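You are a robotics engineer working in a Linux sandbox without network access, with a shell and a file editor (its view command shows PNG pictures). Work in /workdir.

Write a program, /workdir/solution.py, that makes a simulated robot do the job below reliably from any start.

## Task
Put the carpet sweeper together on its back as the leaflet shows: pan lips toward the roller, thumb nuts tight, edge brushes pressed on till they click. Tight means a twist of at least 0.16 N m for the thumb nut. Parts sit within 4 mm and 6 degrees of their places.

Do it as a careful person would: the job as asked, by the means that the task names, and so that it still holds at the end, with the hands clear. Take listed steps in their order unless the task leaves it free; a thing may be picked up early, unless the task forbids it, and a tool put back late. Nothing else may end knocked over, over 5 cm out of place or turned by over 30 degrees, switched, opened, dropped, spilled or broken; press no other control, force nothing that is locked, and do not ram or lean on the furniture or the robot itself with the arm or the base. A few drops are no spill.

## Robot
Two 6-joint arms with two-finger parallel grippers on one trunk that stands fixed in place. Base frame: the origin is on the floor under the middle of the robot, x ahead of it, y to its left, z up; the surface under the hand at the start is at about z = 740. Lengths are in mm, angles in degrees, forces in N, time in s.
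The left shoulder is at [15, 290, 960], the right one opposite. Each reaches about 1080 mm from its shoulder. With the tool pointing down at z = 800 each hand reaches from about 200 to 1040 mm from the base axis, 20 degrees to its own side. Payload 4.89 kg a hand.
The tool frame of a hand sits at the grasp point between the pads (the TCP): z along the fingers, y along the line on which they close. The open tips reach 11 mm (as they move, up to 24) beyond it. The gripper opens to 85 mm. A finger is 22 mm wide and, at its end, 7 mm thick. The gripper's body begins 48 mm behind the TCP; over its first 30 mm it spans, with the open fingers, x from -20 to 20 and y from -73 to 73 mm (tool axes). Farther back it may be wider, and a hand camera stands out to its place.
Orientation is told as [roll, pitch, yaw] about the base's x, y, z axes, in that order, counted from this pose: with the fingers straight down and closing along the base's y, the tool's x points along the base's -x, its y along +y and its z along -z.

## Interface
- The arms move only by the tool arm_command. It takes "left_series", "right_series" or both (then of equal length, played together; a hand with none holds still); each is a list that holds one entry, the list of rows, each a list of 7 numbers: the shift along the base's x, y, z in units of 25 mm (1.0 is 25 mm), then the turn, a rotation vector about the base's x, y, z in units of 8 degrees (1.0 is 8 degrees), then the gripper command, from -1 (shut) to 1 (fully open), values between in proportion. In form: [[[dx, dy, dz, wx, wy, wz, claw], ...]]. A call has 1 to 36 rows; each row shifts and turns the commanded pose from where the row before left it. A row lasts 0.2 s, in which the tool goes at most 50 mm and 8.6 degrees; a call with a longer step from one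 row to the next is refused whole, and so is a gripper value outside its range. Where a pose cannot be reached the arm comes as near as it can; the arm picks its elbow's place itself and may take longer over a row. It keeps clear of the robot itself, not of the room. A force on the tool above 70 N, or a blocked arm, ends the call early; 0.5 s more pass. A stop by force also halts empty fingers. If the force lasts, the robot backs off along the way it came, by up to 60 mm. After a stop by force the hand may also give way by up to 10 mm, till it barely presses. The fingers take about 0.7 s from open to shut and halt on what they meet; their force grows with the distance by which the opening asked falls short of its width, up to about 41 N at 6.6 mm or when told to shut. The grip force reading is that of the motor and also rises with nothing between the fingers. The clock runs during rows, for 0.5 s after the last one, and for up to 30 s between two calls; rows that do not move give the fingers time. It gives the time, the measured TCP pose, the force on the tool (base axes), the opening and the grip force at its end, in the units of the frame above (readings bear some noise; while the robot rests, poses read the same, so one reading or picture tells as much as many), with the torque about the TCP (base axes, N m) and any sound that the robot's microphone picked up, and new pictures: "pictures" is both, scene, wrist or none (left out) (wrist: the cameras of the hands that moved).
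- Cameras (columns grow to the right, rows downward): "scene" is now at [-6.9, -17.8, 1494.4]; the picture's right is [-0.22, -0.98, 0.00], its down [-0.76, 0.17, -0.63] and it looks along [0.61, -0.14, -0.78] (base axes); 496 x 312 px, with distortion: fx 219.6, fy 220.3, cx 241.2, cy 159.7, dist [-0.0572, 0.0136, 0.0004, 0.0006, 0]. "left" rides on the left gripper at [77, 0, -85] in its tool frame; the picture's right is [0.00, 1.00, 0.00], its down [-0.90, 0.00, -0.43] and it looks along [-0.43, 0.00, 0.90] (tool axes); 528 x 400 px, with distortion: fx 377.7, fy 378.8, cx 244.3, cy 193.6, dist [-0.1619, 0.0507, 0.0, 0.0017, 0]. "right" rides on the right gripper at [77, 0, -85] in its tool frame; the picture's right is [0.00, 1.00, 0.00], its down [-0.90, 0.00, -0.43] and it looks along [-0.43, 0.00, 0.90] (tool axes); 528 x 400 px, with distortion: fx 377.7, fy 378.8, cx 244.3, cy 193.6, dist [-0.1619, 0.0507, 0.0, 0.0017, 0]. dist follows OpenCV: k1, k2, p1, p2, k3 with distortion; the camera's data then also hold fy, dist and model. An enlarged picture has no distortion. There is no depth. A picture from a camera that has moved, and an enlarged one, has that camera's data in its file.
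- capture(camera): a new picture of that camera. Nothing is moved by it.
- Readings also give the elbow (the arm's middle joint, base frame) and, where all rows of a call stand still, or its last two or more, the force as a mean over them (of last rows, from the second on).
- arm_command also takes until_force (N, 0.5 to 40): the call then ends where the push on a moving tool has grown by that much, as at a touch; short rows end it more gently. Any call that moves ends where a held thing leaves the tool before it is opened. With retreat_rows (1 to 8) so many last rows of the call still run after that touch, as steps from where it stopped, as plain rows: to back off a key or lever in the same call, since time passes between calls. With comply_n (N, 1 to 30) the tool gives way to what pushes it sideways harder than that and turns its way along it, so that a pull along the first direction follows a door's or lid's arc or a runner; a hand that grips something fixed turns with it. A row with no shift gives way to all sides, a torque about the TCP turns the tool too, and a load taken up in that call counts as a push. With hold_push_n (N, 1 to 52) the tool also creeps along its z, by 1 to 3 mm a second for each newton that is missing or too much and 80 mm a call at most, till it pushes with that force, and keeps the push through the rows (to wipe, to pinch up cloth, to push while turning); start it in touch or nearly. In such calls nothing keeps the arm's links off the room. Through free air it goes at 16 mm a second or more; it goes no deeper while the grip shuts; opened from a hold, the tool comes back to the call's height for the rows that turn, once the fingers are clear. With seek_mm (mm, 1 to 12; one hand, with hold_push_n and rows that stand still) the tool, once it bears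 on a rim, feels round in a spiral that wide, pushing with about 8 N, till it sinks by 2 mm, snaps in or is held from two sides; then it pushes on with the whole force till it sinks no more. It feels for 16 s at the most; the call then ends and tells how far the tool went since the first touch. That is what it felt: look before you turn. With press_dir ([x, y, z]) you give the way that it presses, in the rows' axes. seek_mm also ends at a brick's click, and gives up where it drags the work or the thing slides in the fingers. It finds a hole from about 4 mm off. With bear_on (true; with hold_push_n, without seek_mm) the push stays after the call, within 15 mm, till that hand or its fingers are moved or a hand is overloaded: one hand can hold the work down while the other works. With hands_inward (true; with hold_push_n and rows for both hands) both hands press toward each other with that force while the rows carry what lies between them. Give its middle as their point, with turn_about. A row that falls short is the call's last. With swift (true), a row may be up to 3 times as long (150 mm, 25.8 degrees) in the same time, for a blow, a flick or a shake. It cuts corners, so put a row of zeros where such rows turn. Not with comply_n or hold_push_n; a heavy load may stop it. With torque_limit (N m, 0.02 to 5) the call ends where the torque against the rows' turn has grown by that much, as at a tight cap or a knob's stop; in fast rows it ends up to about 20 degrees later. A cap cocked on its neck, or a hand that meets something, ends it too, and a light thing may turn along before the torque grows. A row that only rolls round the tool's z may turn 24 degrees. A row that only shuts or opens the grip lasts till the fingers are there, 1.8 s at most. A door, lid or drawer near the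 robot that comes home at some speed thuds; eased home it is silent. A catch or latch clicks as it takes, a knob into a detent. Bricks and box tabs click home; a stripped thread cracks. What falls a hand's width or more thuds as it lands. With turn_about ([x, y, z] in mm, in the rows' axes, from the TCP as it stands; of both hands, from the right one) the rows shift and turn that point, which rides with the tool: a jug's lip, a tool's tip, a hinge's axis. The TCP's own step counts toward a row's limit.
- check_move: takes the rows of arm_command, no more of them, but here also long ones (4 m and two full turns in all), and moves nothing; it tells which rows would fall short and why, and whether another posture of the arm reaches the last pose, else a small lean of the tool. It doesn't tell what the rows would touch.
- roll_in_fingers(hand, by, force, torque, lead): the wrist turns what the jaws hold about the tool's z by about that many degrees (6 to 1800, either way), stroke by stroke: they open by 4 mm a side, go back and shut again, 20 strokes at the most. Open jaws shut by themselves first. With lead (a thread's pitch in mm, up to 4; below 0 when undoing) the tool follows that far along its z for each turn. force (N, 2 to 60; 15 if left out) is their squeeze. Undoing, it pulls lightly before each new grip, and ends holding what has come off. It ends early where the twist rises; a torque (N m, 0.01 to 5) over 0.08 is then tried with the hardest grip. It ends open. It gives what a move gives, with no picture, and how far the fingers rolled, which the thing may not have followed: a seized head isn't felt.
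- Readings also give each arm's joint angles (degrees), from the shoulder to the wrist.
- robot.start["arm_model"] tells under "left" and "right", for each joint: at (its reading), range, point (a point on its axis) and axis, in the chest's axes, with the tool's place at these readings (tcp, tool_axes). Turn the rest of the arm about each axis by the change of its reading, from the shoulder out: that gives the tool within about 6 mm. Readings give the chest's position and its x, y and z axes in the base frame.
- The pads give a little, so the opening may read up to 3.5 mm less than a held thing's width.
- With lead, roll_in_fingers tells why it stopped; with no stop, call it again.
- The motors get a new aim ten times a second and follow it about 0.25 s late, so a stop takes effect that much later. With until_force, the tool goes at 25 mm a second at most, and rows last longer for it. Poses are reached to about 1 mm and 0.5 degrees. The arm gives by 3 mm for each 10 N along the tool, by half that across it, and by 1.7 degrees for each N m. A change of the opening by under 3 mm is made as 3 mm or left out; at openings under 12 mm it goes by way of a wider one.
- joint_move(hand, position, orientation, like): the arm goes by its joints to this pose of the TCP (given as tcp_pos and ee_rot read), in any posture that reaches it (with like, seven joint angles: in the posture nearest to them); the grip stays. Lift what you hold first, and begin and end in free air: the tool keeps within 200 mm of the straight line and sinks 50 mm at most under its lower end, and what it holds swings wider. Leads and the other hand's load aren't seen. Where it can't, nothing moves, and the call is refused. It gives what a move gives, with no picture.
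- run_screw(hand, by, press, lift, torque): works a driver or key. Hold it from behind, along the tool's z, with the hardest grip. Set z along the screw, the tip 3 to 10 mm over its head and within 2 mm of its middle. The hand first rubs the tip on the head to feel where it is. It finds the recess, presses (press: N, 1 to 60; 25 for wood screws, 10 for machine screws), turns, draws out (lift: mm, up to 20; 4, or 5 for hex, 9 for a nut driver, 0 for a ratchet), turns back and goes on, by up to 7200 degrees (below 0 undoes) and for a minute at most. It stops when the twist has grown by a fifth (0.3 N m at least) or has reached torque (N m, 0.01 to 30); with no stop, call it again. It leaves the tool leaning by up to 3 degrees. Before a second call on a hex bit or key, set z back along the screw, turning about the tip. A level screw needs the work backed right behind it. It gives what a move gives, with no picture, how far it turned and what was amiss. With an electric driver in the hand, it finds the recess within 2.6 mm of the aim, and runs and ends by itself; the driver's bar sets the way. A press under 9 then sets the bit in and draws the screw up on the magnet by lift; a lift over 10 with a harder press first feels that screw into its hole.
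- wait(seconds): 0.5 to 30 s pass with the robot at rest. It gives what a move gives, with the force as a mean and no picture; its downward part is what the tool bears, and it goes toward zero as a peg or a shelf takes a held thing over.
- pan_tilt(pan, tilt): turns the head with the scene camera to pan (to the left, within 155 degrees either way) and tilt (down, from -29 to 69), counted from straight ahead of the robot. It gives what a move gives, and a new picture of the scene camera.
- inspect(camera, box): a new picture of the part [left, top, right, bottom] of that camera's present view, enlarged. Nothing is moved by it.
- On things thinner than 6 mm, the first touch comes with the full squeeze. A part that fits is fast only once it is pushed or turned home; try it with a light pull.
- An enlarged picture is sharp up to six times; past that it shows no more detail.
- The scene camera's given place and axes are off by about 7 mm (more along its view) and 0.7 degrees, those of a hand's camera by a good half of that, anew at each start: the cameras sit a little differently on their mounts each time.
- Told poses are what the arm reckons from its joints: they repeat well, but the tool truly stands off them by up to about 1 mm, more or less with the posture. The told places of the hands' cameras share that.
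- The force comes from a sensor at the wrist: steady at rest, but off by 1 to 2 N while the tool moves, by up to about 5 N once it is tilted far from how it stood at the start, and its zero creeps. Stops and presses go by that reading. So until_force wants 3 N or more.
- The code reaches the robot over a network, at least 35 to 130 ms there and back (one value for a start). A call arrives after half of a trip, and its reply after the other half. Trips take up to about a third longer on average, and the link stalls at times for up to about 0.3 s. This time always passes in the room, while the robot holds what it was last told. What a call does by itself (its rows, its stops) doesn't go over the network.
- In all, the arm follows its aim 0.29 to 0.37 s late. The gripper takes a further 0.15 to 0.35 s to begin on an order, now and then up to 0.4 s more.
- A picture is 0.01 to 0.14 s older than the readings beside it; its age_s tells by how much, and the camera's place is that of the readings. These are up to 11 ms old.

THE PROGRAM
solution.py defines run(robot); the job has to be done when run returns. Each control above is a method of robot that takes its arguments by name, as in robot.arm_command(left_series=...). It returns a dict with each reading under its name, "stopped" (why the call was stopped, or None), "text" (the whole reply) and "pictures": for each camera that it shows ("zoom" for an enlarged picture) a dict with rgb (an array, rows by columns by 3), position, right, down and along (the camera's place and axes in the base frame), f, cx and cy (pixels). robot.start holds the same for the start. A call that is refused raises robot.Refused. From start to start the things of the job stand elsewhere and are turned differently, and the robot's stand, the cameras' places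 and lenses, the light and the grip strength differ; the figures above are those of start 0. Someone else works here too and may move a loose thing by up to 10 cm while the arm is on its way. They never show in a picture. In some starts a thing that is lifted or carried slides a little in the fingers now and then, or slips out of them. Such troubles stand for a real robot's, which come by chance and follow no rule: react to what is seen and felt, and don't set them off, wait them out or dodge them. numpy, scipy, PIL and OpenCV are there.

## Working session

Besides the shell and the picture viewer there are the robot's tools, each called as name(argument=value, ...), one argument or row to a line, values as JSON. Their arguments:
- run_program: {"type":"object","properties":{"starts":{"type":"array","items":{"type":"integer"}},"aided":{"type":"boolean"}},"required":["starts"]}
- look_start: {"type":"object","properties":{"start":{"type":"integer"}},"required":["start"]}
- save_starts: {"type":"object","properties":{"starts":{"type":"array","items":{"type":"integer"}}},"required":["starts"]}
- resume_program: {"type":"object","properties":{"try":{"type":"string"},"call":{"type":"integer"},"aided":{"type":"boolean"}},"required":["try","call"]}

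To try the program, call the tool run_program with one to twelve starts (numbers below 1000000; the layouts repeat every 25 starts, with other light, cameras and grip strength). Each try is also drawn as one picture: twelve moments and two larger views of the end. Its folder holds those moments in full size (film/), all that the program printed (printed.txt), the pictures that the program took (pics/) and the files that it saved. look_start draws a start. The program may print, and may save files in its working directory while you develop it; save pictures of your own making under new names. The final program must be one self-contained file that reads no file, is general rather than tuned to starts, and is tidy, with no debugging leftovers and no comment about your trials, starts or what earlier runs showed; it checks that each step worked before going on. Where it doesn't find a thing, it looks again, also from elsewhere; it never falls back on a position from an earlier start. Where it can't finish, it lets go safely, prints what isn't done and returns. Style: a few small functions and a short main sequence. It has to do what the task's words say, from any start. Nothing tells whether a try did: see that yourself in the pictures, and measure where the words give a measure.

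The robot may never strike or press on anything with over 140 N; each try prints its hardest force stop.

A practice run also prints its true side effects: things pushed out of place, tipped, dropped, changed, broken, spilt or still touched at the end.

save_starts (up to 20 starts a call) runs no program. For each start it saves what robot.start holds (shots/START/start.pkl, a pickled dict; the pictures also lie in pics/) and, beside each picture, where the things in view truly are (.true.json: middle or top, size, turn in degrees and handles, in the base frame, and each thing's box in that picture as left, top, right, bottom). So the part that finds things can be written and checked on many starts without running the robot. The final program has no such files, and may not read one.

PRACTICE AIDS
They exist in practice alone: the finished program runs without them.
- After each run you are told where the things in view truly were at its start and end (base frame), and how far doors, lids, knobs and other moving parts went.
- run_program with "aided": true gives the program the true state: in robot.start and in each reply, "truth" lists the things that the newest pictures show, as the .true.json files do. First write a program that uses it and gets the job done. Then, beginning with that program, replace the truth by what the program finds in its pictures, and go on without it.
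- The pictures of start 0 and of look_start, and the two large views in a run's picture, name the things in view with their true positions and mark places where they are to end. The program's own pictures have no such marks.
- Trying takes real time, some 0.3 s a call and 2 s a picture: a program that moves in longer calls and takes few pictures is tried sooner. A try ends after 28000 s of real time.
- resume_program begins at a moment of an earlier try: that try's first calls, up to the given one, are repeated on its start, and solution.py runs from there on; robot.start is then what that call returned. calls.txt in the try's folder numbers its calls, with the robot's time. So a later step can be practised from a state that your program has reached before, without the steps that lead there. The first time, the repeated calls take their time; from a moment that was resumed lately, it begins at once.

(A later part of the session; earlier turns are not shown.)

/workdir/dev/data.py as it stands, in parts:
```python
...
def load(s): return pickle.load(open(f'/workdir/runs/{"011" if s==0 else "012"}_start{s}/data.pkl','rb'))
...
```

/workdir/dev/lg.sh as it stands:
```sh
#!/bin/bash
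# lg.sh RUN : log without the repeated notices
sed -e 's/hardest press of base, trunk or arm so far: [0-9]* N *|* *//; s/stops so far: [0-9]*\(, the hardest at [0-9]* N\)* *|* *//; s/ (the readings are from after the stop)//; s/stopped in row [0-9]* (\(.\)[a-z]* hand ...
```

```bash
cd /workdir && cat runs/014_*/log.txt | grep -o "stopped in row [0-9]* ([a-z]* hand): [^[|]*" | sed 's/stopped in row [0-9]* ([a-z]* hand): //; s/[0-9.]\+/N/g' | sort | uniq -c; cat runs/014_*/log.txt | grep '\* ' | sed 's/^[0-9/]* *\* //; s/\[.*//; s/[0-9.]\+/N/g' | tr '|' '\n' | sed 's/^ *//; s/ *$//' | sort | uniq -c | sort -rn | cut -c1-260 | head -30; grep -n -i "roll" runs/009_start3/printed.txt | cut -c1-420 | tail -n 14; cat dev/ev.py dev/sv.py
```

```text
      3 the arm was blocked (hand on something outside) 
      4 the force on the tool passed its limit at N N (the readings are from after the stop) 
      9 the held thing left the tool 
    215 touch 
    269 stops so far: N, the hardest at N N
    219 stops so far: N
    218 hardest press of base, trunk or arm so far: N N
    142 stopped in row N (right hand): touch
     73 stopped in row N (left hand): touch
      7 the right wrist leant on something, up to N N
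      6 stopped in row N (right hand): the held thing left the tool
      4 stopped in row N (right hand): the force on the tool passed its limit at N N (the readings are from after the stop)
      3 stopped in row N (right hand): the arm was blocked (hand on something outside)
      3 stopped in row N (left hand): the held thing left the tool
      1 heard: thud
19:roller down t 69.5 [ 547.9 -147.6  792.9] [  0.1   0.4 -77.4] F [ 0.  -0.3  0.7] T [0.01 0.02 0.01] w 64.9 0.1 []
26:    brush roller [  0.1   0.9 -10. ] -90.37 11
99:roll t 346.1 [485.4 245.9 825.5] [  -0.7   -0.5 -158. ] F [-0.1 -0.5  0.6] T [ 0.08 -0.01  0.01] w 32.3 0.0 ['fingers rolled: 1070.0', 'strokes: 7']
100:['right_elbow', 'chest position', 'chest axes', 'head pan, tilt', 'fingers rolled', 'strokes', 'truth', 'pictures']
105:roll t 407.3 [486.  246.  823.9] [  -1.     0.4 -157.8] F [-0.3 -0.7  0.2] T [ 0.1  -0.02  0.01] w 32.3 0.0 ['fingers rolled: 900.0', 'strokes: 6']
106:['right_elbow', 'chest position', 'chest axes', 'head pan, tilt', 'fingers rolled', 'strokes', 'truth', 'pictures']
111:roll t 441.6 [485.4 246.1 824.2] [ 0.8  0.3 -1.3] F [-1.1  0.1 -0.1] T [-0.01 -0.15  0.  ] w 32.3 0.1 ['fingers rolled: 182.0', 'strokes: 4', 'stopped: the twist at the wrist rose to the torque asked for']
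112:['right_elbow', 'chest position', 'chest axes', 'head pan, tilt', 'fingers rolled', 'strokes', 'truth', 'pictures']
119:roll t 520.9 [649.7 282.1 829.6] [  -0.5    0.3 -148. ] F [-0.8 -0.7  0.6] T [ 0.12 -0.1   0.  ] w 34.4 0.1 ['fingers rolled: 1060.0', 'strokes: 7']
120:['right_elbow', 'chest position', 'chest axes', 'head pan, tilt', 'fingers rolled', 'strokes', 'truth', 'pictures']
125:roll t 582.5 [649.  282.4 828.1] [   0.     0.8 -148.1] F [-0.3 -0.7  0.3] T [ 0.11 -0.05  0.  ] w 34.0 0.1 ['fingers rolled: 900.0', 'strokes: 6']
126:['right_elbow', 'chest position', 'chest axes', 'head pan, tilt', 'fingers rolled', 'strokes', 'truth', 'pictures']
131:roll t 619.7 [648.7 282.1 827.8] [  0.7   0.7 -99.5] F [-0.4 -0.8  1.1] T [ 0.12 -0.06  0.  ] w 32.3 0.0 ['fingers rolled: 320.0', 'strokes: 4', 'stopped: the twist at the wrist rose to the torque asked for']
132:['right_elbow', 'chest position', 'chest axes', 'head pan, tilt', 'fingers rolled', 'strokes', 'truth', 'pictures']
"""offline test of recognise on all close-up pairs of some runs"""
from vw import *
import os,sol,time,collections
TN={'dust pan':PAN,'brush roller':ROLLER,'wiper strip':WIPER,'sweeper wheel':WHEEL,'axle cover':COVER,'thumb nut':NUT,'edge brush':BRUSH}
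def tpose(t,d):
    F=inv(d['frame']); return pose(*apply(F,t['centre']),yaw=t['yaw']-numbers(d['frame'])[5])
def pairs(run):
    f=f'/workdir/runs/{run}/pairs.pkl'
    if os.path.exists(f): return pickle.load(open(f,'rb'))
    N=len(os.listdir(f'/workdir/runs/{run}/views')); out=[]; prev=None
    for n in range(18,N+1):
        d=raw(run,n); H=inv(d['frame'])@pose(*d['measured'])
        if prev is not None and d['width']>80 and prev[0]['width']>80 and abs(abs(numbers(H)[5]-numbers(prev[1])[5])-56)<2 and abs(H[2,3]-prev[1][2,3])<2 and apart(H,prev[1])<80:
            V=[vw(run,n-1),vw(run,n)]; ts=[]
            for t in d['truth'] or []:
                P=tpose(t,d); k=TN[t['name']]
                off=max(norm(v.project(P[:3,3])-v.size/2)*norm(P[:3,3]-v.camera[:3,3])/v.focal[0] for v in V)
                if off<28 and abs(H[2,3]-P[2,3]-max(85,1.12*k.size[0]))<28: ts.append((off,t['name'],P,t['tilt']))
            if ts: out.append((n-1,n,*min(ts,key=lambda x:x[0])[1:]))
            prev=None
        else: prev=(d,H)
    pickle.dump(out,open(f,'wb')); return out
if __name__=='__main__':
    names=sys.argv[1].split(','); runs=sys.argv[2:] or [f'014_start{s}' for s in (1,4,7,13,25,27,36,42)]
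    E=collections.defaultdict(list); rng=np.random.default_rng(0); t0=time.time()
    for run in runs:
        seen=set()
        for a,b,name,P,tl in pairs(run):
            k=TN[name]; key=(name,*np.round(P[:3,3]/8).astype(int),raw(run,a)['side'])
            if name.split()[-1] not in names or key in seen or (abs(P[0,3])<100 and abs(P[1,3])<130 and not k.round): continue
            seen.add(key); V=[vw(run,a),vw(run,b)]
            R=recognise(k,V,pose(*rng.normal(0,2,3))@P@pose(yaw=90*(k is WHEEL)+180*(k is PAN)))
            if R is None: print(run,a,name,P[:3,3],tl,'NONE'); continue
            e=np.r_[R[:3,3]-P[:3,3],tilt(R)-(tl if k not in(WHEEL,ROLLER) else 0)]; E[name].append(e)
            if norm(e[:2])>2 or abs(e[2])>2.5 or abs(e[3])>6: print(run,a,name,P[:3,3],tl,'err',e)
    for n,e in E.items(): print(n,len(e),'mean',np.mean(e,0),'sd',np.std(e,0))
    print(time.time()-t0)
"""offline test of the survey on the first survey of some runs"""
from ev import *
def survey_views(run):
    out=[]
    for n in range(13,45):
        d=raw(run,n); H=inv(d['frame'])@pose(*d['measured'])
        if abs(H[2,3]-230)<12 and 'dist' in d['picture'] and norm(d['wood']-WOOD)>1e-6: out.append(n)
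        if len(out)==5: return out
if __name__=='__main__':
    runs=sys.argv[1:] or [f'014_start{s}' for s in (1,4,7,13,25,27,36,42)]; E=collections.defaultdict(list); t0=time.time()
    for run in runs:
        V=[vw(run,n) for n in survey_views(run)]; T={}
        for v in V:
            for t in v.d['truth']:
                P=tpose(t,v.d)
                if not any(apart(P,q)<8 for q in T.get(t['name'],[])): T.setdefault(t['name'],[]).append(P)
        line=run[4:]
        for name,k in [*TN.items(),('fw',FALLEN_WHEEL),('flat',FLAT_WIPER)]:
            found=sorted([(am+apart(P,v.camera)/300,P) for v in V for am,P in find_parts(k,[v])],key=first); L=[]
            for _,P in found:
                if all(apart(P,o)>(21 if k.round else 30) for o in L): L.append(P)
            miss=[np.round(q[:3,3]) for q in T.get(name,[]) if not any(apart(q,P)<20 for P in L)]
            extra=[np.round(P[:3,3]) for P in L if not any(apart(q,P)<20 for q in T.get(name,[]))]
            E[name]+=[P[:3,3]-q[:3,3] for P in L for q in T.get(name,[]) if apart(q,P)<20]
            if miss: line+=f' | {name} MISS {miss}'
            if extra and not(k is BRUSH and len(L)==4): line+=f' | {name} +{extra}'
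            if k is BRUSH and len(L)<4: line+=' | BRUSHES '+str(len(L))
        print(line.replace('array','').replace('.','').replace(' ]',']').replace('([','(').replace('])',')'))
    for n,e in E.items():
        if e: print(n,len(e),'mean',np.mean(e,0),'max',np.abs(e).max(0))
    print(time.time()-t0)
```

```bash
cd /workdir && grep -rh "joint" runs/00[2-9]*/printed.txt | head -8 | cut -c1-300; python3 -c "
import pickle,glob
for f in glob.glob('runs/009_start3/*.pkl')[:1]+glob.glob('runs/012_start3/*.pkl'):
    d=pickle.load(open(f,'rb')); print(f,type(d), list(d.keys()) if isinstance(d,dict) else len(d))
"; grep -n "joint" runs/00[2-9]*/solution.py | head -5 | cut -c1-220; for k in wheel wiper; do grep -h -B12 "fit_part $k" runs/014_*/log.txt >/dev/null; done; dev/lg.sh 014_start42 | sed -n '48,100p' | grep -A1 outline | cut -c1-150
```

```text
left_joint angles: [-37.0, -11.3, 0.0, 117.5, 106.3, 90.0, -37.0]
right_joint angles: [26.3, 18.2, 0.0, 75.9, 94.1, 90.0, 26.3]
dict_keys(['stopped', 'text', 't', 'left_tcp_pos', 'left_ee_rot', 'left_wrist_force', 'left_wrist_torque', 'left_grip_width', 'left_gripper_force', 'left_joint angles', 'left_elbow', 'right_tcp_pos', 'right_ee_rot', 'right_wrist_force', 'right_wrist_torque', 'right_grip_width', 'right_gripper_force'
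left_joint angles: [13.1, -0.5, 0.0, 129.0, 128.3, 90.0, 25.9]
right_joint angles: [26.3, 18.2, 0.0, 75.9, 94.1, 90.0, 26.3]
{'stopped': None, 'text': 'left hand would fall short: row 2, 3 (row 2: joint 6 at its end (1 is at the shoulder); short by 1.0 mm and 38.0 degrees; no clear posture reaches the last pose from here)', 'left hand would fall short': 'row 2, 3 (row 2: joint 6 at its end (1 is at the shoulder); short by
left_joint angles: [13.6, 18.0, 0.0, 139.4, 157.5, 89.9, 25.8]
left_joint angles: [13.5, 16.4, 0.0, 139.2, 155.7, 89.9, 25.7]
runs/009_start3/nut1_roll2.pkl <class 'dict'> ['position', 'right', 'down', 'along', 'f', 'cx', 'cy', 'age_s', 'rgb', 'tcp', 'rot', 'w', 'truth']
runs/012_start3/data.pkl <class 'dict'> ['cal_left', 'sur_left', 'sweeper wheel_3', 'axle cover_7', 'thumb nut_10', 'thumb nut_13', 'edge brush_15', 'cal_right', 'sur_right', 'dust pan_0', 'dust pan_1', 'brush roller_2', 'wiper strip_9', 'edge brush_14']
runs/007_start3/solution.py:52:        log.append((tag,d,w,q-st['p'],Rot.from_matrix(Q@st['R'].T).as_rotvec(degrees=True),q,r[h+'_joint angles'],r['t']))
runs/009_start3/solution.py:34:        extra=[l for l in s.r['text'].split('\n') if not l.startswith(('left_','right_','chest','head','t:','left joints','right joints'))]
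200/113 outline (v36,v37) moved [-1.1 0.1 -0.2 -0. 0.3 -0.] share 0.61 err[-0.1 -0.8 -1.] tilt11
200/113 sits -> True 
--
206/117 outline (v38,v39) moved [-0.1 0.1 1.5 0.6 -2.3 -0.] share 0.88 err[-0.7 -0.1 -1.6] tilt0
206/117 locate -> [-185.8 -299.9 -26.7 0.5 -0.1 90.] err[-0.7 -0.1 -1.6] tilt0
--
220/124 outline (v41) moved [4.6 -0.6 9.9 0.1 -2.7 -0.5] share 0.76 err[-0.7 -5.1 8.] tilt0
220/124 pose_in_hand -> [-4.6 0.6 -18.5 0.1 -2.7 179.5] 
--
235/133 outline (v42,v43) moved [-1.4 0.3 -1.1 1. -0. -0.2] share 0.80 err[-0.4 -2. -2.] tilt0
235/133 sits -> True 
--
247/138 outline (v44,v45) moved [1.4 0.9 -1. 1.5 -0. 0.4] share 0.61 err[0.1 -0.4 0.3] tilt11
247/138 locate -> [73.1 260.5 -13.4 -0. 0. -0.] err[0.1 -0.4 0.3] tilt11
--
259/145 outline (v47) moved [0.1 0.4 0.1 -0.2 0. 0.7] share 0.53 err[-0.9 0. 1.4] tilt11
259/145 pose_in_hand -> [-5.6 0.4 -33.3 0.1 24. 0.7] 
--
271/154 outline (v48,v49) moved [0.5 -1. -0.4 -0.2 -0. -0.6] share 0.53 err[0.5 -1. 0.3] tilt11
271/154 sits -> True 
--
277/158 outline (v50,v51) moved [1.3 1.3 -0.7 2.5 0. 0.1] share 0.64 err[-0.5 -0. 0.7] tilt11
277/158 locate -> [72.8 360.6 -13.1 0. 0. 0.] err[-0.5 -0. 0.7] tilt11
--
289/165 outline (v53) moved [0.7 1.1 -0. -0.3 0. 0.8] share 0.58 err[0.7 0.1 0.3] tilt11
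289/165 pose_in_hand -> [-2.3 1.1 -34.4 -0.1 12. 0.8] 
--
301/174 outline (v54,v55) moved [-0.9 -0.7 0.5 0.1 -0. -0.2] share 0.50 err[-0.1 -0.1 1.3] tilt11
301/174 sits -> True 
```

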